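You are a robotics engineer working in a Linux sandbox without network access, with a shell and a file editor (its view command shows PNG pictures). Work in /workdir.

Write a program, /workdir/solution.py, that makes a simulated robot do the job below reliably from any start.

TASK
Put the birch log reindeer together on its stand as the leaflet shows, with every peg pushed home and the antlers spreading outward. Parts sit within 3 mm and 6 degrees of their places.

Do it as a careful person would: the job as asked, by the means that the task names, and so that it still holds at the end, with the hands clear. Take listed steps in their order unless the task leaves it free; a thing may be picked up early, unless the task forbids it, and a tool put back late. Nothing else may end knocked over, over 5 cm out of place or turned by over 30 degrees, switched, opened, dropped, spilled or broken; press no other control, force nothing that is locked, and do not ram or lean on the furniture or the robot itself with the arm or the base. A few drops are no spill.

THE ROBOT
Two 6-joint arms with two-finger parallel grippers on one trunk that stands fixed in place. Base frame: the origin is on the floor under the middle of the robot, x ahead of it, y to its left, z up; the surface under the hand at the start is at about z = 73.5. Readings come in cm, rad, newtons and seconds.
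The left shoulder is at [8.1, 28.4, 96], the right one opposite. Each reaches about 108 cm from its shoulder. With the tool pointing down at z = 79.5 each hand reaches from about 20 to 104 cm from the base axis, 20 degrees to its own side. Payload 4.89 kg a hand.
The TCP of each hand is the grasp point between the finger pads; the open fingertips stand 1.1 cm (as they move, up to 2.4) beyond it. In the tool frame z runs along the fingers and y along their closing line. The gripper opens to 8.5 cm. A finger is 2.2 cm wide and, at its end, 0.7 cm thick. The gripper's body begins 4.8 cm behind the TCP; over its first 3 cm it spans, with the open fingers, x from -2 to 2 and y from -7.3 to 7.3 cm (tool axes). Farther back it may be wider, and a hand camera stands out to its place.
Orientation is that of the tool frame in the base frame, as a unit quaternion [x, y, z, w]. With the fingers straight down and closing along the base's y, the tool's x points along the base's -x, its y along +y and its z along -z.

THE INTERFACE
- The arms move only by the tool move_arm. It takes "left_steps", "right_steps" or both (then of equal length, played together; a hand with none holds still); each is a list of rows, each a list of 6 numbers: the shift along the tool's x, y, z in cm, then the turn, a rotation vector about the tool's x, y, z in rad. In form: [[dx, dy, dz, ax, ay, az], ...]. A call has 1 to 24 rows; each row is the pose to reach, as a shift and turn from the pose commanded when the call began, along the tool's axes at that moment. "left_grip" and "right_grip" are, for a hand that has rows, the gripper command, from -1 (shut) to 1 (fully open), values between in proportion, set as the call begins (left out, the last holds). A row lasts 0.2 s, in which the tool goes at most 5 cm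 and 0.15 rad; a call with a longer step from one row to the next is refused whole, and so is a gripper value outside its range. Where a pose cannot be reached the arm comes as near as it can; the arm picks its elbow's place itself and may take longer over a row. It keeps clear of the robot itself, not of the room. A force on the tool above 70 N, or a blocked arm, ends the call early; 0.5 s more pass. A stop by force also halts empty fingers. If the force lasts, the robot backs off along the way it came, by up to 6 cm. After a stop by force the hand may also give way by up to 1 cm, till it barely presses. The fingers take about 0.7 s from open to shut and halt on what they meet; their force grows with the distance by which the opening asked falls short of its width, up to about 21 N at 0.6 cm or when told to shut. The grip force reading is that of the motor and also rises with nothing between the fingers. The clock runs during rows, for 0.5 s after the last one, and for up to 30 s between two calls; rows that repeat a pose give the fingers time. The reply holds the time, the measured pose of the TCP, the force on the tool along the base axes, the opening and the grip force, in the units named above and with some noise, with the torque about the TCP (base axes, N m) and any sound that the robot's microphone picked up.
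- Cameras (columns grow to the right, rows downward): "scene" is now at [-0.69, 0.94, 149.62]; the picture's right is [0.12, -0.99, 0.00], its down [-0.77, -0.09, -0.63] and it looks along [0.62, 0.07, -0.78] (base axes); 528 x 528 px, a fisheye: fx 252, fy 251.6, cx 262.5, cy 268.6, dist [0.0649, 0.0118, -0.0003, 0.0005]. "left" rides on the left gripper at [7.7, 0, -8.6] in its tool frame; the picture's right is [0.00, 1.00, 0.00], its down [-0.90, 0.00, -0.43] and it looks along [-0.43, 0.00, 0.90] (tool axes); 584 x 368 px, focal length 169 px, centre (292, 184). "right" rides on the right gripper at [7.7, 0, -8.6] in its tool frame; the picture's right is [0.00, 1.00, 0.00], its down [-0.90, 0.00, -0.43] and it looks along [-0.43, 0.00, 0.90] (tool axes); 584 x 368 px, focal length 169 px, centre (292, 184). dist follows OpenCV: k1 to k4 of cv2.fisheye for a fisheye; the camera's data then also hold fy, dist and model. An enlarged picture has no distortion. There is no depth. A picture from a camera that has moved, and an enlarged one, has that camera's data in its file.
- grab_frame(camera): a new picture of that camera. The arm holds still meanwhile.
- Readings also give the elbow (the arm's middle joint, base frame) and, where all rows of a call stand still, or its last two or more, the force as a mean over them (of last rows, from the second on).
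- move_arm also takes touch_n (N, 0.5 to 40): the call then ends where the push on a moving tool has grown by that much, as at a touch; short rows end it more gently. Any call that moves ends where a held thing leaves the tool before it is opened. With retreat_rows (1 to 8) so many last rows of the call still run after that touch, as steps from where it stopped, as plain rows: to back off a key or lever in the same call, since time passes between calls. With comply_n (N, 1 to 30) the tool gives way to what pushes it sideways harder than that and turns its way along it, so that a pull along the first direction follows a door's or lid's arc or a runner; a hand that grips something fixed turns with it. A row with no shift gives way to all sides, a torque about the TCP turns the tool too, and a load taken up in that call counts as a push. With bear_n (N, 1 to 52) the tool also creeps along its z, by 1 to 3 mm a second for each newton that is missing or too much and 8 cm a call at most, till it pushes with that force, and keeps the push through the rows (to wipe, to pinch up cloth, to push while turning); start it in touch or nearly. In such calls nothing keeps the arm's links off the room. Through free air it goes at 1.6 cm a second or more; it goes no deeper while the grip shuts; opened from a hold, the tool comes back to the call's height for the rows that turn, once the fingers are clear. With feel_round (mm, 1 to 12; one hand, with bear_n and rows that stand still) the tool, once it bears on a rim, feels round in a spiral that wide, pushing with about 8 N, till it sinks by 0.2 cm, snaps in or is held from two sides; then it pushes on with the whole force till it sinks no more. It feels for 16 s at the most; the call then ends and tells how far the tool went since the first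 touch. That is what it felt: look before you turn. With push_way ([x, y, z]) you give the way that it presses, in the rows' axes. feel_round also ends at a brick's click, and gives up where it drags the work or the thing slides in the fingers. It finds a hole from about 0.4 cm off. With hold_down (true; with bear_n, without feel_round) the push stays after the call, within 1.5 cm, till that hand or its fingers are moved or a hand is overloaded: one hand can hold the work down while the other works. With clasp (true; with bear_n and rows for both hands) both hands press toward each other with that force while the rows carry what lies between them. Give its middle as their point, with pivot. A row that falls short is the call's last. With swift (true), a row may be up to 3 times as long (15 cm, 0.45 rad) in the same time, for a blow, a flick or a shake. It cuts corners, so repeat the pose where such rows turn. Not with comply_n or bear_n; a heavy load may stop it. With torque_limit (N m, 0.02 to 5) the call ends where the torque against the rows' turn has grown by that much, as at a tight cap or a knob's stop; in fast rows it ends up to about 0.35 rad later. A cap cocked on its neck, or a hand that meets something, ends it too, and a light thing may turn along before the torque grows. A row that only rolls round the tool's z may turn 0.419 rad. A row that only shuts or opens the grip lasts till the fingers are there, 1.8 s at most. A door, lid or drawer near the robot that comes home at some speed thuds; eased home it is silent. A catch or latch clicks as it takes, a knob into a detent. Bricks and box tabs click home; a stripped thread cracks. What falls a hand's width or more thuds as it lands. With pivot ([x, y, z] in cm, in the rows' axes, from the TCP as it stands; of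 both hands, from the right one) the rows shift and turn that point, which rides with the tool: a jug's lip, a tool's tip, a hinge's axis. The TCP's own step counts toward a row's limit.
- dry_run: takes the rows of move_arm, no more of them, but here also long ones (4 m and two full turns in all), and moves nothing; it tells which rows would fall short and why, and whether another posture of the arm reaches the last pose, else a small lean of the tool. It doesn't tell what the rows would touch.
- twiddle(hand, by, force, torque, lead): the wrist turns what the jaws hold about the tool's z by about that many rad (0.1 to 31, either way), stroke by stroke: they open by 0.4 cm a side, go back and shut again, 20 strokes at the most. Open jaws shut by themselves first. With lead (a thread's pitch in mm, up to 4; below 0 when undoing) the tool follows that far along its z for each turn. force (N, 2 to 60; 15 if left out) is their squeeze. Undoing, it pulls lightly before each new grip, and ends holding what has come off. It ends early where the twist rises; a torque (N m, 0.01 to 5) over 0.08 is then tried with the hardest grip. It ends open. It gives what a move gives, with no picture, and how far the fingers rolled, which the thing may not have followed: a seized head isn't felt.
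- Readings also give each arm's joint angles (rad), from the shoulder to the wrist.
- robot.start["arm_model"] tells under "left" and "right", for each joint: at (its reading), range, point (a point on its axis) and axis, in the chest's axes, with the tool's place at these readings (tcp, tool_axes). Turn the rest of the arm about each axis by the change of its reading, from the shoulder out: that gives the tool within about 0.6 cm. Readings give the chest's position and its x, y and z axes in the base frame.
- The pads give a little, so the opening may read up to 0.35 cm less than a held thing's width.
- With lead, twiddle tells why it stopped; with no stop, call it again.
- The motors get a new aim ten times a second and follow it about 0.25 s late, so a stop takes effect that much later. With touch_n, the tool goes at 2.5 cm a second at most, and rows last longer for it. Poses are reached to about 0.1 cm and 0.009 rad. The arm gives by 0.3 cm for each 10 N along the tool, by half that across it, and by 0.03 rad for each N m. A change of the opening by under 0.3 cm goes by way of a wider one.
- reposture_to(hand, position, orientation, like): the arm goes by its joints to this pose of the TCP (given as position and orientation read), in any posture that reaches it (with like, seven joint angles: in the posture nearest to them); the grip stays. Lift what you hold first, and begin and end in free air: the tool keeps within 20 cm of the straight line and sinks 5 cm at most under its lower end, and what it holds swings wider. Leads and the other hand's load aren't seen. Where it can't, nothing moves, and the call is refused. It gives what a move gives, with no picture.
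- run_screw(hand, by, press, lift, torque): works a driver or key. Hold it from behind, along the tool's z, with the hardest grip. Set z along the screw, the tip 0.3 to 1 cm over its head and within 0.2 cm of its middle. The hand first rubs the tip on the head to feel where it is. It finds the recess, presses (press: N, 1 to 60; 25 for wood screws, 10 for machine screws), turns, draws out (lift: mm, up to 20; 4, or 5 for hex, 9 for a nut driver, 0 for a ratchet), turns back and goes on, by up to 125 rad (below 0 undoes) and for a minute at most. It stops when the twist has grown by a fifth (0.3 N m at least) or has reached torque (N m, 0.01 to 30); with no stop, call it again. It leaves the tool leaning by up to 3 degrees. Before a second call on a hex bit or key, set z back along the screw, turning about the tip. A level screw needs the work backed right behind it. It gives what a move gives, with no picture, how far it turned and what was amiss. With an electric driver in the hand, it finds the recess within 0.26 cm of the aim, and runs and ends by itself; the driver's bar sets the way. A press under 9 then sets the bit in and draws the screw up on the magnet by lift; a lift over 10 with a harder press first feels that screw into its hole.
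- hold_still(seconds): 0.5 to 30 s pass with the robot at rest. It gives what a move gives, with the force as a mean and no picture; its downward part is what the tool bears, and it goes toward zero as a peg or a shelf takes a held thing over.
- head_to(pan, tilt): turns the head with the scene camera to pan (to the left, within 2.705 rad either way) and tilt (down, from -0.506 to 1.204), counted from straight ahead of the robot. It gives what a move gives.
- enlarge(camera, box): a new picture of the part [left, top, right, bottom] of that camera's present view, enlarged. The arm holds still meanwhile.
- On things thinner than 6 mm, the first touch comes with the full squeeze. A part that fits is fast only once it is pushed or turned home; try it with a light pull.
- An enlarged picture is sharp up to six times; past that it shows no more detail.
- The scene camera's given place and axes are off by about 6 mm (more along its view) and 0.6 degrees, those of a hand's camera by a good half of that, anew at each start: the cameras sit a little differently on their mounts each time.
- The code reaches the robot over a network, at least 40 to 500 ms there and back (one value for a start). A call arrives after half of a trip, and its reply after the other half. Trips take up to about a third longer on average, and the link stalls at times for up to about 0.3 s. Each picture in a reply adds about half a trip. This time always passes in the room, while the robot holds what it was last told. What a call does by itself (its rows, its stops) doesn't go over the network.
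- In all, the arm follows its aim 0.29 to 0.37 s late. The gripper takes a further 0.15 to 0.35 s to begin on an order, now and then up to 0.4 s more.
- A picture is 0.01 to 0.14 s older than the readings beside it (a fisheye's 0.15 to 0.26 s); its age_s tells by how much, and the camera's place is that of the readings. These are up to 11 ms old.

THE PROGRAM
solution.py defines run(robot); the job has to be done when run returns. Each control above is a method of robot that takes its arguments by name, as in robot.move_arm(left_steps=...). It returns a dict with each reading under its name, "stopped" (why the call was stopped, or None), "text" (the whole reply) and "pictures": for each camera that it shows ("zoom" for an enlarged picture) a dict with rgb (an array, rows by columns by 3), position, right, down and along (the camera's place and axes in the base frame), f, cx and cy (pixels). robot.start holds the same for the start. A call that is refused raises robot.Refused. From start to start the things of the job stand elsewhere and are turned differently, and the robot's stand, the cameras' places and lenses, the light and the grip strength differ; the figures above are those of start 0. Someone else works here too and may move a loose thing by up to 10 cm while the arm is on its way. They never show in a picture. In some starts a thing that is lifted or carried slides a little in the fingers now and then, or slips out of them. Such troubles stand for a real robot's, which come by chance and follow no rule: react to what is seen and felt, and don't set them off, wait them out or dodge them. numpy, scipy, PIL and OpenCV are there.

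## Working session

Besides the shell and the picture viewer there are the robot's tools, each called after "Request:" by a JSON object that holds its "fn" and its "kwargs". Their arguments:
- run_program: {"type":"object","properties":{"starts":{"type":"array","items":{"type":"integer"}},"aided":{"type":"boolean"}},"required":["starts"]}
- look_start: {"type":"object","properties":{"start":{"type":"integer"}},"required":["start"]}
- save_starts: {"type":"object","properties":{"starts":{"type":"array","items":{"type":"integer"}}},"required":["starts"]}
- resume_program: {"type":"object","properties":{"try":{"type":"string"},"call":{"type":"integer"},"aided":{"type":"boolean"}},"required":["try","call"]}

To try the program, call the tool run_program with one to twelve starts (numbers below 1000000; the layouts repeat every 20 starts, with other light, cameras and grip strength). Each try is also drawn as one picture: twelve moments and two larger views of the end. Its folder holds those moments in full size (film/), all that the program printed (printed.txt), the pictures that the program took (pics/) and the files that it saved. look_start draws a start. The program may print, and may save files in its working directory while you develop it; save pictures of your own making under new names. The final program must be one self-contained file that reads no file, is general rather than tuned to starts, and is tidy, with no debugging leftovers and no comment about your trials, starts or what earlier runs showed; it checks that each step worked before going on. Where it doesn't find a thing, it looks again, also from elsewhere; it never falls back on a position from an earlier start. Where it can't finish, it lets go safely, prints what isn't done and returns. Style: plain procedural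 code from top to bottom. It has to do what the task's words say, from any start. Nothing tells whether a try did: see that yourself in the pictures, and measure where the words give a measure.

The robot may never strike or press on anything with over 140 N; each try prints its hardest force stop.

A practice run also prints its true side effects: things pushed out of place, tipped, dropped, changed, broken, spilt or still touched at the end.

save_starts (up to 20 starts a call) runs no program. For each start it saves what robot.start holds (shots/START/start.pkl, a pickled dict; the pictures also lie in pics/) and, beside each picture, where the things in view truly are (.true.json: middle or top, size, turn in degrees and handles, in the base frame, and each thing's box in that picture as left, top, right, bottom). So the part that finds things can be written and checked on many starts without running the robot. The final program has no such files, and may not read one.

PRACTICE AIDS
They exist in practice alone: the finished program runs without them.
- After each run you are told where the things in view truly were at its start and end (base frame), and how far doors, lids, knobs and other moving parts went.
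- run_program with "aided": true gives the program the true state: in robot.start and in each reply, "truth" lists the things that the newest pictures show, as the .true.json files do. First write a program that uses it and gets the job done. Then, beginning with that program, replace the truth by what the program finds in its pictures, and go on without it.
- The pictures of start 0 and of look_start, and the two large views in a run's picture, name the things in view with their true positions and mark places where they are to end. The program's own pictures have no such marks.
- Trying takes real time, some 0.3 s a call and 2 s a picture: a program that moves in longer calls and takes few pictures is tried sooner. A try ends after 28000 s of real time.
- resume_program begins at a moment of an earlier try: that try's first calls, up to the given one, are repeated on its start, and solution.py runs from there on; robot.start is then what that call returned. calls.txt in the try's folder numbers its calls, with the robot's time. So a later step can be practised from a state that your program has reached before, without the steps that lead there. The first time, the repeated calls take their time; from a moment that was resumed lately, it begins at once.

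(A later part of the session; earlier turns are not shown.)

```bash
cd /workdir; ls; wc -l src/*; cat build.sh
```

```text
__pycache__
base.py
build.sh
cal0.py
cal1.py
cal2.py
cal_start0.pkl
debug_tail.py
dev.py
dev2.py
ed.py
exp.py
fl
geo.py
geo1.py
geo2.py
geo3.py
geo4.py
geo5.py
lay.py
lg
mont.py
ms.py
off.py
pics
res.sh
runs
see.py
shots
shp.py
sm
solution.py
src
src_022
src_old
start0
t1.py
t10.py
t11.py
t12.py
t13.py
t14.py
t15.py
t16.py
t17.py
t18.py
t19.py
t2.py
t20.py
t3.py
t4.py
t5.py
t6.py
t7.py
t8.py
t9.py
  213 src/10_geometry.py
  193 src/20_parts.py
  172 src/30_vision.py
  295 src/40_arms.py
  286 src/50_looking.py
  410 src/60_handling.py
  114 src/70_run.py
 1683 total
#!/bin/bash
cd /workdir
if [ "$1" = final ]; then cat src/*.py > solution.py; else cat src/*.py debug_tail.py $1 > solution.py; fi
python -m py_compile solution.py && wc -l solution.py
```

```bash
cd /workdir; cat src/10_geometry.py src/20_parts.py
```

```text
"""Puts the birch log reindeer together on its stand: legs, body, neck, head, antlers, nose.

The head camera finds the things on the board. The hand cameras are calibrated on the stand's holes and then
place each part by fitting its outline to their pictures. One hand carries a part while the other watches from
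the side, so that peg and hole are lined up by sight before the peg is pushed home.

Lengths are in cm, angles in degrees unless said otherwise, and poses are 4 x 4 matrices.
"""
from itertools import islice, product
from types import SimpleNamespace

import cv2
import numpy as np
from scipy.ndimage import maximum_filter
from scipy.optimize import least_squares
from scipy.spatial import ConvexHull
from scipy.spatial.transform import Rotation, Slerp

# ---------------------------------------------------------------- poses

UP = np.array([0.0, 0.0, 1.0])


def shift(x=0.0, y=0.0, z=0.0):
    pose = np.eye(4)
    pose[:3, 3] = x, y, z
    return pose


def turn(x=0.0, y=0.0, z=0.0):
    """The pose that turns by a rotation vector."""
    pose = np.eye(4)
    pose[:3, :3] = cv2.Rodrigues(np.radians([x, y, z]))[0]
    return pose


def inverse(pose):
    back = np.eye(4)
    back[:3, :3] = pose[:3, :3].T
    back[:3, 3] = -pose[:3, :3].T @ pose[:3, 3]
    return back


def apply(pose, points):
    return np.asarray(points, float) @ pose[:3, :3].T + pose[:3, 3]


def as_row(pose):
    """A pose as its shift and its rotation vector in rad."""
    return np.r_[pose[:3, 3], Rotation.from_matrix(pose[:3, :3]).as_rotvec()]


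def from_row(row):
    return shift(*row[:3]) @ turn(*np.degrees(row[3:]))


def placed_at(pose, point):
    moved = pose.copy()
    moved[:3, 3] = point
    return moved


def nudged(pose, change):
    """A pose shifted and turned about its own origin by a row, along the axes of the frame it is given in."""
    return placed_at(from_row(change) @ pose, pose[:3, 3] + change[:3])


def change_between(start, end):
    """The row by which one pose has to be nudged to become another."""
    return np.r_[end[:3, 3] - start[:3, 3], as_row(end @ inverse(start))[3:]]


def apart(a, b):
    """How far poses differ: (cm, degrees)."""
    cosine = ((a[..., :3, :3] * b[..., :3, :3]).sum(axis=(-2, -1)) - 1) / 2
    return np.linalg.norm(a[..., :3, 3] - b[..., :3, 3], axis=-1), np.degrees(np.arccos(np.clip(cosine, -1, 1)))


def unit(vectors):
    return vectors / np.maximum(np.linalg.norm(vectors, axis=-1, keepdims=True), 1e-9)


def angle_between(a, b):
    return np.degrees(np.arccos(np.clip(unit(a) @ unit(b), -1, 1)))


def righting(way, to):
    """The least turn that brings one direction to another."""
    axis = np.cross(way, to)
    return turn(*angle_between(way, to) * (unit(axis) if np.linalg.norm(axis) > 1e-6 else np.array([1.0, 0.0, 0.0])))


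# ---------------------------------------------------------------- shapes: convex solids and drawn lines


def box(x, y, z):
    return np.array(list(product(x, y, z)), float)


def ring(radius, z=0.0, sides=32):
    angles = (np.arange(sides) + 0.5) * 2 * np.pi / sides
    return np.c_[radius * np.cos(angles), radius * np.sin(angles), np.full(sides, z)]


def oblong(half_x, half_y, z=0.0):
    return np.array([[-half_x, -half_y, z], [half_x, -half_y, z], [half_x, half_y, z], [-half_x, half_y, z]])


def turned_wood(*profile, sides=32):
    """A round piece from its radii and heights."""
    return np.vstack([ring(radius, z, sides) for radius, z in profile])


def solid(points):
    """A convex solid as its face planes and a ball around it."""
    middle = (points.min(axis=0) + points.max(axis=0)) / 2
    return {"planes": np.unique(np.round(ConvexHull(points).equations, 4), axis=0), "middle": middle,
            "radius": np.linalg.norm(points - middle, axis=1).max()}


def height_over(piece, points):
    """How far points lie outside a solid at least; below 0 inside it."""
    return (points @ piece["planes"][:, :3].T + piece["planes"][:, 3]).max(axis=1)


def hull_edges(points):
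    """The edges of a convex piece: their ends and the normals of the two faces that meet there."""
    hull = ConvexHull(points)
    normals = hull.equations[:, :3]
    return [(*points[np.delete(hull.simplices[i], k)], normals[i], normals[j])
            for i, neighbours in enumerate(hull.neighbors) for k, j in enumerate(neighbours)
            if j > i and normals[i] @ normals[j] < 0.99999]


def edge_samples(edges, spacing):
    """Rows of place, direction, the two face normals and length, spread along edges."""
    samples = []
    for a, b, first, second in edges:
        length = np.linalg.norm(b - a)
        count = max(1, round(length / spacing))
        places = a + np.outer((np.arange(count) + 0.5) / count, b - a)
        samples.append(np.c_[places, np.tile(np.r_[(b - a) / length, first, second, length / count], (count, 1))])
    return np.vstack(samples)


def shape(pieces, lines=(), spacing=0.12):
    """A thing made of convex pieces, with lines (points, face normal) drawn on them, as points along its edges."""
    solids = [solid(points) for points in pieces]
    drawn = [(a, b, normal, normal) for points, normal in lines
             for a, b in (zip(points, np.roll(points, -1, axis=0)) if len(points) > 2 else [points])]
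    samples = edge_samples([edge for points in pieces for edge in hull_edges(points)] + drawn, spacing)
    points, first, second = samples[:, 0:3], samples[:, 6:9], samples[:, 9:12]
    probes = points[np.unique(np.round(points / (3 * spacing)), axis=0, return_index=True)[1]]
    bend = (first * second).sum(axis=1)

    def filled(offset):
        return np.any([height_over(piece, points + offset) < 0 for piece in solids], axis=0)

    flush = np.any([filled(0.04 * unit(beyond - bend[:, None] * face) - 0.015 * face)
                    for face, beyond in ((first, second), (second, first))], axis=0)
    keep = ~(flush & (np.abs(bend) < 0.9) & ~filled(0.03 * first) & ~filled(0.03 * second))
    corners = np.vstack(pieces)
    return {"points": points[keep], "along": samples[keep, 3:6], "first": first[keep], "second": second[keep],
            "sharp": ((bend < 0.75) | (bend > 0.999999))[keep], "length": samples[keep, 12], "solids": solids,
            "probes": np.vstack([probes, corners]), "corners": corners, **solid(corners)}


def hidden(points, eye, form):
    """Which points lie behind a shape, as seen from the eye; all in the shape's frame."""
    behind = np.zeros(len(points), bool)
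    rays = eye - points
    ways = unit(rays)
    for piece in form["solids"]:
        near = np.flatnonzero(np.linalg.norm(np.cross(ways, piece["middle"] - eye), axis=1) < piece["radius"])
        if len(near) and height_over(piece, eye[None])[0] > 0:
            height = points[near] @ piece["planes"][:, :3].T + piece["planes"][:, 3] + 0.015
            slope = rays[near] @ piece["planes"][:, :3].T
            slope[np.abs(slope) < 1e-9] = 1e-9
            enters = np.where(slope < 0, -height / slope, 0.0).max(axis=1).clip(min=0.0)
            leaves = np.where(slope > 0, -height / slope, 1.0).min(axis=1).clip(max=1.0)
            behind[near] |= leaves > enters
    return behind


def covered(points, eye, bodies):
    """Which points lie behind one of the bodies (shape, pose), as seen from the eye."""
    behind = np.zeros(len(points), bool)
    ways = unit(points - eye)
    for form, pose in bodies:
        near = np.linalg.norm(np.cross(ways, apply(pose, form["middle"]) - eye), axis=1) < form["radius"]
        if near.any():
            back = inverse(pose)
            behind[near] |= hidden(apply(back, points[near]), apply(back, eye), form)
    return behind


def room_for_points(points, form, most):
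    """The gap between points and a shape, in the shape's frame; no more than most is told."""
    for piece in form["solids"]:
        near = points[np.linalg.norm(points - piece["middle"], axis=1) < piece["radius"] + max(most, 0)]
        if len(near):
            most = min(most, height_over(piece, near).min())
    return most


def room_between(movers, bodies, most=2.0):
    """The least gap between two lists of bodies (shape, pose); no more than most is told."""
    for (form, pose), (other, its_pose) in product(movers, bodies):
        relative = inverse(its_pose) @ pose
        if height_over(other, apply(relative, [form["middle"]]))[0] < form["radius"] + most:
            most = room_for_points(apply(relative, form["probes"]), other, most)
            most = room_for_points(apply(inverse(relative), other["probes"]), form, most)
    return most


# ---------------------------------------------------------------- the kit
# The board's frame lies on its top under the stand, with x toward the reindeer's tail. A part's frame lies on
# the face that meets its host, and every part goes in along its own -z.

DOWN = turn(y=180)
TABLE_HEIGHT, BOARD_THICKNESS, STAND_HEIGHT = 73.5, 0.9, 2.0
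BOARD_EDGES = np.array([[-44, 44], [-22, 35.5]])
LEG_HOLES = np.array([[-4, 1.15, 0], [4, 1.15, 0], [-4, -1.15, 0], [4, -1.15, 0]], float)


def square_peg(half_x, half_y, foot, tip, chamfer=0.13):
    shoulder = tip - chamfer * np.sign(tip - foot)
    return np.vstack([oblong(half_x, half_y, foot), oblong(half_x, half_y, shoulder),
                      oblong(half_x - chamfer, half_y - chamfer, tip)])


def planed_log(half_length, radius, axis, top):
    """A round log along x that is planed flat below and above."""
    angles = np.linspace(np.arcsin(-axis / radius), np.arcsin((top - axis) / radius), 17)
    return np.array([[x, side * radius * np.cos(angle), axis + radius * np.sin(angle)]
                     for x in (-half_length, half_length) for side in (-1, 1) for angle in angles])


def strip(half_length, half_width, z):
    """The borders of the bare wood along a log's flat."""
    return [(box((-half_length, half_length), [y], [z]), UP if z else -UP) for y in (-half_width, half_width)]


def over_board(points):
    """Which points, in the board's frame, lie over it."""
    return np.all((points[..., :2] > BOARD_EDGES[:, 0]) & (points[..., :2] < BOARD_EDGES[:, 1]), axis=-1)


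def board_shape():
    slab = box(*BOARD_EDGES, (-BOARD_THICKNESS, 0))
    leg_rack, antler_rack = box((16.1, 33.9), (5.6, 8.4), (0, 1.6)), box((24, 32), (-8.4, -5.6), (0, 1.4))
    neck_holder, nose_block = box((14.45, 17.7), (-9.6, -6.4), (0, 1.5)), box((-31, -28.6), (-8.2, -5.8), (0, 3.4))
    return shape([slab, leg_rack, antler_rack, neck_holder, nose_block], spacing=0.3)


def leaflet_shape():
    """The leaning card with its prop, from the middle of its lower front edge."""
    return shape([np.vstack([box((-21, 21), (0, 19.3), [0]), box((-21, 21), (14, 15), [26.5])])], spacing=0.3)


def stand_shape():
    disc = turned_wood((1, -STAND_HEIGHT), (1, 0), sides=48) * [8.92, 5.59, 1]
    bark = ring(1, sides=48) * [8.5, 5.32, 1]
    return shape([disc], [(bark, UP)] + [(ring(0.41) + hole, UP) for hole in LEG_HOLES])


def leg_shape():
    twig = turned_wood((0.7, 0), (0.77, 0.03), (0.8, 0.1), (0.8, 5.9), (0.77, 5.97), (0.7, 6), sides=24)
    pegs = turned_wood((0.23, -1.1), (0.395, -0.92), (0.395, 6.92), (0.23, 7.1), sides=24)
    return shape([twig, pegs], [(ring(0.41, 0), -UP), (ring(0.41, 6), UP)])


def body_shape():
    tail = apply(shift(5.82, 0, 4.54) @ turn(y=33), turned_wood((0.4, -0.4), (0.67, 0), (0.66, 0.66), (0.05, 2.05), sides=16))
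    holes = [(oblong(0.47, 0.47, 4.4) + [-4.3, 0, 0], UP)] + [(ring(0.43) + hole, -UP) for hole in LEG_HOLES]
    return shape([planed_log(6.25, 2.7, 1.9, 4.4), tail], holes + strip(6.25, 0.82, 4.4))


def neck_shape():
    barrel = turned_wood((0.92, 0), (1.075, 0.07), (1.14, 0.22), (1.14, 2.18), (1.075, 2.33), (0.92, 2.4))
    return shape([barrel, square_peg(0.455, 0.455, 0, -1.0), square_peg(0.455, 0.455, 2.4, 3.4)], spacing=0.08)


def head_shape():
    ear = turned_wood((0.18, 0), (0.49, 0.54), (0.1, 1.42), sides=16)
    ears = [apply(shift(2.5, side * 1.65, 2.39) @ turn(x=-60 * side), ear) for side in (-1, 1)]
    holes = [(oblong(0.31, 0.37, 3.3) + [1.61, side * 0.62, 0], UP) for side in (-1, 1)]
    holes += [(oblong(0.48, 0.48) + [0.5, 0, 0], -UP),
              (apply(shift(-3.1, 0, 1.46) @ turn(y=90), ring(0.32)), np.array([-1.0, 0.0, 0.0]))]
    return shape([planed_log(3.1, 2.0, 1.65, 3.3)] + ears, holes + strip(3.1, 0.91, 3.3) + strip(3.1, 0.91, 0))


def antler_shape():
    """Flat in y, spreading toward x."""

    def tine(*ends):
        return np.array([[x + a, y, z + b] for x, z in ends for a, b, _ in ring(0.4, sides=12) for y in (-0.295, 0.295)])

    fork, crown = (0.375, 1.56), (1.89, 3.31)
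    stem = np.vstack([oblong(0.4, 0.295), tine(fork)])
    return shape([square_peg(0.35, 0.275, 0, -0.95, 0.02), stem, tine(fork, crown), tine((0.65, 2.11), (0.51, 4.46)),
                  tine(crown, (2.605, 5.96)), tine(crown, (3.98, 4.09))], spacing=0.08)


def nose_shape():
    ball = turned_wood(*[(0.885 * np.cos(a), 0.88 + 0.885 * np.sin(a)) for a in np.linspace(-1.5, 1.5, 13)], sides=24)
    peg = turned_wood((0.3, 0.3), (0.3, -1.305), (0.185, -1.46), sides=24)
    return shape([ball, peg], [(ring(0.31, 0.06), -UP)], spacing=0.08)


def spins(count):
    return np.array([turn(z=360 * step / count) for step in range(count)])


def with_flips(turns, length):
    return np.vstack([turns, shift(z=length) @ DOWN @ turns])


def poses_on_floor(form, middle, alike, downs):
    """The poses of a shape over a floor with each of some directions downward, leaving out those that look alike."""
    poses, known = [], np.zeros((0, 3))
    for down in downs:
        if np.all(known @ down < np.cos(np.radians(14))):
            known = np.vstack([known, alike[:, :3, :3] @ down])
            poses.append(shift(z=((form["corners"] - middle) @ down).max()) @ righting(down, -UP) @ shift(*-middle))
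    return poses


def resting_poses(form, middle, alike):
    """The poses in which a shape with this centre of mass stays put for sure, may come to rest, and may lean."""
    planes = form["planes"][np.argsort(form["planes"][:, 2])]
    heights = -(planes[:, :3] @ middle + planes[:, 3])

    def stands_on(down, height, footing):
        return height_over(form, middle + apply(righting(UP, down), ring(footing, height, 8))).max() < 0.003

    firm, low = [], []
    for down, height in zip(planes[:, :3], heights):
        if stands_on(down, height, 0.0 if height < heights.min() + 0.05 else 0.8):
            firm.append(down)
        if height < heights.min() + 1.2 and stands_on(down, height, 0.0):
            low.append(down)
    rests = poses_on_floor(form, middle, alike, low + firm)
    tilted = [-(turn(x=tilt) @ spin @ rest)[2, :3] for tilt in (15, 30) for rest in rests for spin in spins(12)]
    leanings = poses_on_floor(form, middle, alike, low + firm + tilted)[len(rests):]
    return poses_on_floor(form, middle, alike, firm), rests, leanings


def kind(form, tint, middle, alike, peg=0.0, grips=()):
    """A sort of thing.

    alike are the turns that leave it looking the same, and peg is how deep it goes into its host. A grip is a
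    tool pose on the part, the part's width there, how far the fingertips reach past it, and a cost. The tool
    may also be pitched about its closing line, turned half round and set off to the side.
    """
    middle = np.array(middle, float)
    variants = [(turn(y=pitch) @ swap @ shift(x=aside), 1.2 * abs(aside) ** 3)
                for pitch, swap, aside in product(range(-180, 180, 15), spins(2), (0, -0.6, 0.6, -0.95, 0.95))]
    grasps = [(pose @ variant, width, depth, cost + extra) for pose, width, depth, cost in grips for variant, extra in variants]
    firm_rests, rests, leanings = resting_poses(form, middle, alike)
    return SimpleNamespace(form=form, tint=tint, middle=middle, alike=alike, peg=peg, firm_rests=firm_rests, rests=rests,
                           leanings=leanings, grasps=[np.array(column) for column in zip(*grasps)])


def log_grips(radius, axis, top, places, rolls):
    """Grips across a planed log: on its round sides, rolled by these angles, and on its two flats."""
    return [(shift(x, 0, axis) @ turn(x=roll) @ DOWN, 2 * radius, 1.1, abs(x - places[0]) + abs(roll) / 15)
            for x in places for roll in rolls] + [(shift(x, 0, top / 2) @ turn(x=90) @ DOWN, top, 1.1, 2.0) for x in places]


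def kit():
    """The sorts of things on the board."""
    half_round = spins(24)[:12]
    leg_grips = [(spin @ shift(z=z) @ DOWN, 1.6, 1.3, 0.0) for spin in half_round for z in (4.9, 1.1)]
    body_grips = log_grips(2.7, 1.9, 4.4, (0, -1.5, 1.5, -4), (0, -18, 18, -36, 36, -54, 54))
    neck_grips = [(spin @ shift(z=z) @ DOWN, 2.3, 0.85, abs(z - 1.2)) for spin in half_round for z in (1.2, 0.8, 1.6)]
    head_grips = log_grips(2.0, 1.65, 3.3, (0.2, -1.2), (0, -20, 20, -40, 40, -58, 58))
    head_grips += [(shift(z=1.65) @ turn(z=90) @ DOWN, 6.2, 1.1, 1.0)]
    antler_grips = [(shift(1.1, 0, 2.9) @ DOWN, 0.6, 1.3, 0.0)]
    antler_grips += [(shift(x, 0, z) @ turn(y=slant) @ turn(z=90) @ DOWN, width, 0.8, cost) for x, z, slant, width, cost in
                     ((2.26, 3.99, -3.4, 4.25, 2.0), (0, 0.3, 0, 0.8, 6.0), (2.5, 5.6, 15, 0.8, 6.0), (3.7, 3.99, 69.5, 0.8, 6.0))]
    nose_grips = [(spin @ shift(z=0.88) @ DOWN, 1.8, 0.9, 0.0) for spin in half_round]
    return {
        "board": kind(board_shape(), "dark", (0, 0, 0), spins(1)),
        "leaflet": kind(leaflet_shape(), "bark", (0, 9, 8), spins(1)),
        "stand": kind(stand_shape(), "dark", (0, 0, -1), spins(2)),
        "leg": kind(leg_shape(), "bark", (0, 0, 3), with_flips(spins(24), 6), 1.1, leg_grips),
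        "body": kind(body_shape(), "bark", (0, 0, 2.1), spins(1), 1.1, body_grips),
        "neck": kind(neck_shape(), "red", (0, 0, 1.2), with_flips(spins(4), 2.4), 1.12, neck_grips),
        "head": kind(head_shape(), "bark", (0, 0, 1.65), spins(1), 1.12, head_grips),
        "antler": kind(antler_shape(), "dark", (1.3, 0, 2.7), spins(1), 0.95, antler_grips),
        "nose": kind(nose_shape(), "red", (0, 0, 0.6), spins(24), 1.46, nose_grips),
    }


def leaflet_steps():
    """The parts in the leaflet's order: (name, sort, host, seat on the host, seat in the board's holders)."""
    steps = [(f"leg {i + 1}", "leg", "stand", shift(*hole), shift(17.5 + 5 * i, 7, 1.6)) for i, hole in enumerate(LEG_HOLES)]
    return steps + [
        ("body", "body", "stand", shift(z=6.0), None),
        ("neck", "neck", "body", shift(-4.3, 0, 4.28), None),
        ("head", "head", "neck", shift(-0.5, 0, 2.28), None),
        ("first antler", "antler", "head", shift(1.61, 0.62, 3.3) @ turn(z=90), shift(30.5, -7, 1.4) @ turn(z=90)),
        ("second antler", "antler", "head", shift(1.61, -0.62, 3.3) @ turn(z=-90), shift(25.5, -7, 1.4) @ turn(z=-90)),
        ("nose", "nose", "head", shift(-3.1, 0, 1.46) @ turn(y=-90), shift(-31.08, -7, 2.38) @ turn(y=-90)),
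    ]
```

```bash
cd /workdir; cat src/30_vision.py src/40_arms.py
```

```text
# ---------------------------------------------------------------- outlines in pictures
# A view holds a camera's pose, focal length, centre and size, the bodies that stand in its sight, and its image.
# The poses fitted in a view are given in the frame of its carrier: the base, or the tool that holds the part.


def project(view, points):
    """Pixel places (column, row) of points in a view."""
    local = apply(inverse(view["pose"]), points)
    return local[..., :2] / np.maximum(local[..., 2:], 0.1) * view["f"] + view["centre"]


def in_frame(view, places, border=4):
    return np.all((places > border) & (places < view["size"] - 1 - border), axis=-1)


def read_pixels(image, places):
    places = np.asarray(places, np.float32)
    return cv2.remap(image, places[..., 0], places[..., 1], cv2.INTER_LINEAR, borderMode=cv2.BORDER_REPLICATE)


def outline(form, pose, view):
    """The visible edge points of a shape in its own frame, the way across each edge and the length it stands for."""
    eye = apply(inverse(pose), view["pose"][:3, 3])
    sight = unit(eye - form["points"])
    first, second = (sight * form["first"]).sum(axis=1), (sight * form["second"]).sum(axis=1)
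    keep = np.flatnonzero(np.where(form["sharp"], np.maximum(first, second) > 0.05, first * second < 0))
    keep = keep[in_frame(view, project(view, apply(pose, form["points"][keep])))]
    keep = keep[~hidden(form["points"][keep], eye, form)]
    keep = keep[~covered(apply(pose, form["points"][keep]), view["pose"][:3, 3], view["hiders"])]
    across = np.cross(form["along"][keep], sight[keep])
    length = form["length"][keep] * np.linalg.norm(across, axis=1)
    rounded = np.cross(np.cross(sight[keep], form["first"][keep] + form["second"][keep]), sight[keep])
    return form["points"][keep], unit(np.where(form["sharp"][keep, None], across, rounded)), length


def share_in_sight(form, pose, view):
    """How much of a shape's outline is not hidden by other bodies."""
    return outline(form, pose, view)[2].sum() / (outline(form, pose, dict(view, hiders=[]))[2].sum() + 1e-6)


def edge_normals(view, points, across):
    """Pixel places of edge points, the unit normals of the edges there, and pixels per cm along these."""
    places = project(view, points)
    tangents = np.cross(unit(points - view["pose"][:3, 3]), across)
    normals = unit(project(view, points + 0.01 * tangents) - places)[:, ::-1] * [1, -1]
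    scale = ((project(view, points + 0.01 * across) - places) * normals).sum(axis=1) / 0.01
    return places, normals * np.sign(scale)[:, None], np.abs(scale)


def edge_strength(change):
    """How strong an edge is from the relative change of colour over it; hue counts more than shade."""
    shade = change.mean(axis=-1)
    return np.hypot(shade, 2.5 * np.linalg.norm(change - shade[..., None], axis=-1))


def clearness(strength):
    return strength ** 2 / (strength ** 2 + 0.05 ** 2)


def edges_near(view, places, normals, reach):
    """Edges in the picture along the normals: their distances in pixels and how clear they are (0 to 1)."""
    steps = np.arange(-reach - 2, reach + 3, dtype=float)
    profiles = read_pixels(view["image"], places[:, None] + steps[None, :, None] * normals[:, None])
    strength = edge_strength((profiles[:, 2:] - profiles[:, :-2]) / 2 / (cv2.blur(profiles, (7, 1))[:, 1:-1] + 12))
    before, here, after = strength[:, :-2], strength[:, 1:-1], strength[:, 2:]
    peak = (here >= before) & (here > after)
    distance = steps[2:-2] + np.where(peak, 0.5 * (after - before) / np.maximum(2 * here - before - after, 1e-6), 0)
    return distance, np.where(peak, clearness(here), 0.0)


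def edge_equations(form, pose, view, slack):
    """For each visible edge point: the way to its edge, a weight, the edge's support, its length and the Jacobian."""
    carrier = view["carrier"]
    points, across, length = outline(form, carrier @ pose, view)
    if len(points) < 3:
        return np.zeros((0, 10))
    points, across = apply(pose, points), across @ pose[:3, :3].T
    places, normals, scale = edge_normals(view, apply(carrier, points), across @ carrier[:3, :3].T)
    width = np.maximum(slack * scale, 1.0)[:, None]
    distance, clear = edges_near(view, places, normals, int(min(2.5 * np.median(width), 60)) + 1)
    support = clear * np.exp(-0.5 * (distance / width) ** 2)
    offset = (support ** 2 * distance).sum(axis=1) / ((support ** 2).sum(axis=1) + 1e-12) / scale
    best = support.max(axis=1)
    weight = best * length / 0.3 * (scale / width[:, 0]) ** 2
    return np.c_[offset, weight, best, length, across, np.cross(points - pose[:3, 3], across)]


def fit(form, guess, views, spread, slack=0.3):
    """The pose near a guess at which a shape's outline lies on the views' edges, and how well it does (0 to 1).

    spread is how far the guess may be off: three shifts and three turns. slack is how far from the outline
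    edges are looked for at first.
    """
    firmness = np.diag(1 / np.maximum(np.r_[spread[:3], np.radians(spread[3:])], 1e-5) ** 2)
    pose = guess
    while True:
        for _ in range(3):
            terms = np.vstack([edge_equations(form, pose, view, slack) for view in views])
            if len(terms) < 12:
                return guess, 0.0
            (offset, weight, support, length), jacobian = terms[:, :4].T, terms[:, 4:]
            normal = jacobian.T @ (weight[:, None] * jacobian) + firmness
            pull = jacobian.T @ (weight * offset) - firmness @ change_between(guess, pose)
            pose = nudged(pose, np.linalg.solve(normal, pull))
        if slack <= 0.031:
            return pose, support @ length / length.sum()
        slack = max(0.03, slack * 0.6)


def best_fit(form, guesses, views, spread, slack=0.3):
    return max((fit(form, guess, views, spread, slack) for guess in guesses), key=lambda found: found[1])


def edge_maps(view, point, cell):
    """A view coarsened to about two pixels a cell, with maps of how clear an edge is for eight normals."""
    depth = apply(inverse(view["pose"]), point)[2]
    scale = min(1.0, 2.5 / cell * depth / view["f"])
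    image = cv2.resize(view["image"], None, fx=scale, fy=scale, interpolation=cv2.INTER_AREA)
    level = cv2.blur(image, (5, 5)) + 12
    along_x, along_y = (cv2.Sobel(image, -1, *order, scale=1 / 8) / level for order in ((1, 0), (0, 1)))
    strength = np.array([edge_strength(along_x * np.cos(a) + along_y * np.sin(a)) for a in np.arange(8) * np.pi / 8])
    strongest = strength.max(axis=0) + 1e-6
    maps = clearness(strongest) * (strength / strongest) ** 6
    maps = np.array([cv2.GaussianBlur(cv2.dilate(each, np.ones((3, 3))), (0, 0), 0.8) for each in maps])
    return dict(view, f=view["f"] * scale, centre=(view["centre"] + 0.5) * scale - 0.5,
                size=np.array(image.shape[1::-1])), maps


def slide_outlines(form, poses, view, reach, cell, count):
    """Slides each pose about on its level to where its outline meets the most edges; gives the best few."""
    coarse, maps = edge_maps(view, poses[0][:3, 3], cell)
    span = np.arange(-reach, reach + cell / 2, cell)
    offsets = box(span, span, [0])
    ranked = []
    for pose in poses:
        points, across, length = outline(form, pose, dict(coarse, hiders=[]))
        if len(points) < 12:
            continue
        sample = np.searchsorted(np.cumsum(length), (np.arange(100) + 0.5) / 100 * length.sum())
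        points = apply(pose, points[sample])
        normals = edge_normals(coarse, points, across[sample] @ pose[:3, :3].T)[1]
        layers = np.round(np.arctan2(normals[:, 1], normals[:, 0]) / (np.pi / 8)).astype(int) % 8
        places = project(coarse, offsets[:, None] + points)
        columns, rows = np.moveaxis(np.clip(np.round(places), 0, coarse["size"] - 1).astype(int), -1, 0)
        scores = (maps[layers, rows, columns] * in_frame(coarse, places, 0)).mean(axis=1)
        ranked.append((scores.max(), shift(*offsets[scores.argmax()]) @ pose))
    return [pose for _, pose in sorted(ranked, key=lambda entry: -entry[0])[:count]]


def tinted_spots(view, board, tint, size):
    """Places on and around the board where the picture differs from the ground by a tint, the likeliest first."""
    cell = 0.4
    xs, ys = np.arange(-56, 56, cell), np.arange(-26, 42, cell)
    grid = box(xs, ys, [0.05])
    on_board = over_board(grid).reshape(len(xs), len(ys))
    grid = apply(board, grid)
    places = project(view, grid)
    known = (covered(grid, view["pose"][:3, 3], view["hiders"]) | ~in_frame(view, places)).reshape(on_board.shape)
    if not np.any(on_board & ~known):
        return []
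    colours = read_pixels(view["image"], places.reshape(len(xs), len(ys), 2))
    ground = cv2.medianBlur(colours.clip(0, 255).astype(np.uint8), 45).astype(np.float32)
    ground[on_board] = np.median(colours[on_board & ~known], axis=0)
    red, green, blue = np.moveaxis(np.log((colours + 8) / (ground + 8)), -1, 0)
    likeness = {"bark": np.min([(blue - red) / 0.25, (0.9 - blue + red) / 0.2, (blue + 0.1) / 0.3], axis=0),
                "red": (red - green - 0.15) / 0.4, "dark": -(red + 0.35) / 0.4}[tint].clip(0, 1)
    likeness = likeness * np.where(on_board, 1.0, 0.25) * ~maximum_filter(known, 3)
    likeness = cv2.GaussianBlur(likeness, (0, 0), size / cell / 3)
    peaks = np.flatnonzero((likeness == maximum_filter(likeness, int(2 * size / cell))) & (likeness > 0.04))
    return grid[peaks[np.argsort(-likeness.ravel()[peaks])]]


# ---------------------------------------------------------------- the arms

HANDS = ("left", "right")
OTHER = {"left": "right", "right": "left"}
SIDE = {"left": 1, "right": -1}
WIDEST = 8.5
CAMERA_PLACE = np.array([7.7, 0.0, -8.7])
CAMERA_AXES = turn(y=-25.56) @ turn(z=90)
TRAVEL_ROOM = 1.7
CLOSE_ROOM = 0.6
LINK_ROOM = 7.0
SIDE_ROOM = 65.0  # from the board's middle to where a wall may stand beside the table


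class Trouble(Exception):
    """A step has not worked."""


def call(job, control, **arguments):
    """Calls a control of the robot and keeps the newest readings."""
    try:
        reply = getattr(job.robot, control)(**arguments)
    except job.robot.Refused as refusal:
        raise Trouble(f"{control} was refused: {refusal}") from refusal
    if "left_position" in reply:
        job.reading = reply
    return reply


def tool_pose(job, hand):
    pose = shift(*job.reading[hand + "_position"])
    pose[:3, :3] = Rotation.from_quat(job.reading[hand + "_orientation"]).as_matrix()
    return pose


def opening(job, hand):
    return job.reading[hand + "_gripper_width"]


def lean(pose):
    """How far a tool is from pointing straight down."""
    return np.degrees(np.arccos(np.clip(-pose[..., 2, 2], -1, 1)))


def fingertip(width):
    """How far the fingertips stand beyond the TCP at an opening."""
    return np.sqrt(5.7 ** 2 - (width / 2 - 0.55) ** 2) - 3.23


def gripper_shape(job, width):
    """The hand with its camera and wrist at an opening."""
    width = round(float(np.clip(width, 0, WIDEST)), 1)
    if width not in job.grippers:
        half, tip = width / 2, fingertip(width)
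        finger = [box((-1.1, 1.1), (half, half + 0.72), (tip - 3.9, tip)),
                  box((-0.9, 0.9), (half + 0.7, half + 1.5), (tip - 4.2, tip - 0.7)),
                  np.vstack([box((-1.95, 1.95), (half + 0.1, half + 1.7), [tip - 3.9]),
                             box((-1.95, 1.95), (0.6, min(half + 4.5, 7.3)), (tip - 7.3, -8.0))])]
        hand = [box((-2, 2), (-3, 3), (-8, -4.8)), turned_wood((4.3, -7.8), (4.8, -22), sides=12),
                box((3.5, 9.3), (-1.6, 1.6), (-13, -8.9))]
        job.grippers[width] = shape(finger + [piece * [1, -1, 1] for piece in finger] + hand, spacing=0.2)
    return job.grippers[width]


def things(job, *left_out):
    """The things that stand where they were last seen, as bodies (shape, pose)."""
    return [(job.kinds[name].form, pose) for name, pose in job.poses.items() if name not in left_out]


def hand_bodies(job, hand, pose=None):
    """A hand and what it holds, where it is or at a pose."""
    pose = tool_pose(job, hand) if pose is None else pose
    bodies = [(gripper_shape(job, opening(job, hand)), pose)]
    if job.held and job.held.hand == hand:
        bodies.append((job.kinds[job.held.name].form, pose @ job.held.pose))
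    return bodies


def room(job, movers, bodies):
    """The least gap between bodies that move and the others, the table included."""
    lowest = min(apply(pose, form["corners"])[:, 2].min() for form, pose in movers)
    return room_between(movers, bodies, min(TRAVEL_ROOM + 0.3, lowest - TABLE_HEIGHT))


def read_arm(start, hand):
    """An arm's joints in the base frame."""
    model = start["arm_model"][hand]
    chest = shift(*start["chest position"])
    chest[:3, :3] = np.transpose(start["chest axes"])
    tool = shift(*model["tcp"])
    tool[:3, :3] = Rotation.from_matrix(np.transpose(model["tool_axes"])).as_matrix()
    return SimpleNamespace(at=np.array(model["at"]), limits=np.array(model["range"]), tool=chest @ tool,
                           points=apply(chest, model["point"]), axes=unit(np.array(model["axis"])) @ chest[:3, :3].T)


def arm_posture(arm, joints):
    """The tool's pose and each joint's point and axis at these joint angles."""
    motion, points, axes = np.eye(4), [], []
    for point, axis, angle in zip(arm.points, arm.axes, joints - arm.at):
        points.append(apply(motion, point))
        axes.append(motion[:3, :3] @ axis)
        step = turn(*np.degrees(angle * axis))
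        motion = motion @ placed_at(step, point - step[:3, :3] @ point)
    return motion @ arm.tool, np.array(points), np.array(axes)


def joints_for(arm, joints, target):
    """The joint angles next to the given ones that put the tool at a pose, or None."""
    for _ in range(25):
        tool, points, axes = arm_posture(arm, joints)
        miss = change_between(tool, target) * [1, 1, 1, 30, 30, 30]
        if np.linalg.norm(miss) < 0.2:
            return joints
        jacobian = np.c_[np.cross(axes, tool[:3, 3] - points), 30 * axes].T
        step = jacobian.T @ np.linalg.solve(jacobian @ jacobian.T + 2 * np.eye(6), miss)
        joints = joints + step / max(1.0, np.abs(step).max() / 0.4)
    return None


def link_points(arm, joints):
    """Points along the forearm and the wrist."""
    _, points, axes = arm_posture(arm, joints)
    corners = [points[3], points[4], points[5], points[5] + axes[5] * ((points[6] - points[5]) @ axes[5])]
    return np.vstack([np.linspace(a, b, 6) for a, b in zip(corners, corners[1:])])


def link_room(job, links, bodies):
    """How far the middle of an arm's links keeps from bodies, the table and the walls, up to what is needed."""
    gaps = [room_for_points(apply(inverse(pose), links), form, LINK_ROOM) for form, pose in bodies]
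    if "board" in job.poses:
        gaps.append(SIDE_ROOM - np.abs(apply(inverse(job.poses["board"]), links)[:, 0]).max())
    return min(LINK_ROOM, links[:, 2].min() - TABLE_HEIGHT - 2, *gaps)


def room_lacking(job, arm, joints, bodies):
    """The shares of room that a posture lacks at its links, its joints' limits and the wrist's dead point."""
    moving = arm.limits[:, 1] > arm.limits[:, 0]
    to_limits = np.minimum(joints - arm.limits[:, 0], arm.limits[:, 1] - joints)[moving].min()
    axes = arm_posture(arm, joints)[2]
    to_dead_point = np.cross(axes[4], axes[6]) @ axes[5] * np.sign(np.cross(arm.axes[4], arm.axes[6]) @ arm.axes[5])
    shares = [link_room(job, link_points(arm, joints), bodies) / LINK_ROOM, to_limits / 0.1, to_dead_point / 0.35]
    return 1 - np.minimum(shares, 1)


def posture_for(arm, target):
    """The joint angles that put the tool at a pose with elbow and wrist bent as at the start, or None."""
    upright = placed_at(righting(target[:3, 2], -UP) @ target, target[:3, 3] - 14 * (target[:3, 2] + UP))
    joints = joints_for(arm, arm.at, upright)
    joints = None if joints is None else joints_for(arm, joints, target)
    return None if joints is None else np.r_[joints[:-1], (joints[-1] + np.pi) % (2 * np.pi) - np.pi]


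def in_reach(job, hand, pose, bodies):
    """Whether an arm can hold its tool at a pose."""
    joints = posture_for(job.arms[hand], pose)
    return joints is not None and not room_lacking(job, job.arms[hand], joints, bodies).any()


def leg_of_way(start, end, step, twist, via=()):
    """Poses from one to another, at most a step (cm) and a twist (rad) apart, turned on the way like other poses."""
    turns = Rotation.from_matrix(np.array([start, *via, end])[:, :3, :3])
    angles = np.r_[0, np.cumsum((turns[1:] * turns[:-1].inv()).magnitude() + 1e-6)]
    way = end[:3, 3] - start[:3, 3]
    count = int(np.ceil(max(1.5 * np.linalg.norm(way) / step, angles[-1] / twist)))
    parts = np.arange(1, count + 1) / count
    poses = np.tile(np.eye(4), (count, 1, 1))
    poses[:, :3, :3] = Slerp(angles / angles[-1], turns)(parts).as_matrix()
    poses[:, :3, 3] = start[:3, 3] + np.outer(parts ** 2 * (3 - 2 * parts), way)
    return list(poses)


def way_is_free(job, hand, legs):
    """Whether a hand, its load and its arm pass all things along legs (start, end, turns, room needed)."""
    arm, joints = job.arms[hand], np.array(job.reading[hand + "_joint angles"])
    bodies = things(job) + hand_bodies(job, OTHER[hand])
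    lacking = room_lacking(job, arm, joints, bodies)
    allowed = lacking + 0.1 * (lacking > 0)
    for start, end, via, needed in legs:
        for pose in leg_of_way(start, end, 2.0, 0.15, via):
            joints = joints_for(arm, joints, pose)
            if joints is None or np.any(room_lacking(job, arm, joints, bodies) > allowed):
                return False
            if room(job, hand_bodies(job, hand, pose), bodies) < needed:
                return False
    return True


def robot_agrees(job, hand, poses):
    """Whether the robot itself expects to reach these poses one after another."""
    rows = [np.zeros(6)]
    for i in np.unique(np.linspace(0, len(poses) - 1, 12).round().astype(int)):
        row = as_row(inverse(tool_pose(job, hand)) @ poses[i])
        if np.linalg.norm(row[3:] - rows[-1][3:]) > np.pi:
            row[3:] -= 2 * np.pi * unit(row[3:])
        rows.append(row)
    return "fall short" not in call(job, "dry_run", **{hand + "_steps": np.array(rows[1:]).tolist()})["text"]


def find_way(job, hand, target, onward=None):
    """Poses that take a hand to a target clear of all things, straight or over the top; None if there are none."""
    arm, start, joints = job.arms[hand], tool_pose(job, hand), np.array(job.reading[hand + "_joint angles"])
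    bodies = things(job) + hand_bodies(job, OTHER[hand])
    leaving, arriving = (min(CLOSE_ROOM, room(job, hand_bodies(job, hand, pose), bodies) - 0.1) for pose in (start, target))
    posture = posture_for(arm, target)
    if arriving < 0.1 or posture is None:
        return None
    near = apart(start, target)[0] < 3 and np.abs(posture - joints).max() < 0.4
    via = [] if near else [arm_posture(arm, each)[0] for each in np.linspace(joints, posture, 6)[1:-1]]
    ways = [[(start, target, via, min(leaving, arriving) if near else TRAVEL_ROOM)]]
    for rise, back in product((0, 4, 9, 15, 24), (0, 6) if max(lean(start), lean(target)) > 20 else (0,)):
        out, before = start @ shift(z=-back), target @ shift(z=-back)
        height = max(out[2, 3], before[2, 3]) + rise
        up, over = (placed_at(pose, [pose[0, 3], pose[1, 3], height]) for pose in (out, before))
        ways.append([(start, out, [], leaving), (out, up, [], leaving), (up, over, via, TRAVEL_ROOM),
                     (over, before, [], arriving), (before, target, [], arriving)])
    for legs in ways:
        legs = [leg for leg in legs if not np.allclose(*leg[:2])] or legs
        if way_is_free(job, hand, legs):
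            poses = [pose for a, b, turns, _ in legs for pose in leg_of_way(a, b, 4.5, 0.14, turns)]
            if near and onward is None or robot_agrees(job, hand, poses + ([] if onward is None else [onward])):
                return poses
            break
    return None


def follow(job, hand, poses, **options):
    """Moves a hand through poses; gives the reason if it was stopped on the way."""
    poses = [tool_pose(job, hand)] + poses
    for first in range(0, len(poses) - 1, 20):
        rows = [as_row(inverse(poses[first]) @ pose).tolist() for pose in poses[first + 1:first + 21]]
        stopped = call(job, "move_arm", **{hand + "_steps": rows}, **options)["stopped"]
        if stopped:
            return stopped
    return None


def slide(job, hand, target, step=1.0, **options):
    """Moves a hand straight to a pose near by; gives the reason if it was stopped."""
    poses = leg_of_way(tool_pose(job, hand), target, step, 0.08)
    return follow(job, hand, poses, **options)


def set_opening(job, hand, width):
    """Opens or shuts the fingers where the hand stands."""
    if width == 0 or abs(opening(job, hand) - width) > 0.15:
        grip = float(np.clip(2 * width / WIDEST - 1, -1, 1))
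        call(job, "move_arm", **{hand + "_steps": [[0.0] * 6], hand + "_grip": grip})


def check_hold(job):
    """Makes sure that the part in hand is still between the fingers."""
    held = job.held
    if held and opening(job, held.hand) < min(held.width - 0.45, 0.6 * held.width + 0.1) + 0.15 * (held.width < 1):
        job.held = None
        job.fallen.add(held.name)
        raise Trouble(f"the {held.name} has left the fingers")


def take_way(job, hand, poses):
    stopped = follow(job, hand, poses)
    check_hold(job)
    if stopped or apart(tool_pose(job, hand), poses[-1])[0] > 1.0:
        raise Trouble(f"the {hand} hand did not get to its place: {stopped or 'it fell short'}")


def travel(job, hand, target):
    poses = find_way(job, hand, target)
    if poses is None:
        raise Trouble(f"there is no free way for the {hand} hand")
    take_way(job, hand, poses)


def park(job, hand):
    """Takes a hand up and out to its own side, out of the other's way and the head camera's sight."""
    out = max(32, 40 + SIDE[hand] * job.poses["board"][1, 3]) if "board" in job.poses else 32
    place = shift(46, SIDE[hand] * out, 109) @ DOWN
    if apart(tool_pose(job, hand), place)[0] > 2:
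        travel(job, hand, place)


def withdraw(job):
    """Lifts both hands off the work and parks them; one that stands in the other's way goes first."""
    for hand in HANDS * 2:
        lifted = shift(z=4) @ tool_pose(job, hand)
        before, after = (room(job, hand_bodies(job, hand, pose), things(job)) for pose in (None, lifted))
        if lifted[2, 3] < TABLE_HEIGHT + 15 and after >= min(before, 0.5):
            slide(job, hand, lifted, touch_n=10)
    try:
        park(job, "left")
    except Trouble:
        park(job, "right")
        park(job, "left")
    park(job, "right")
```

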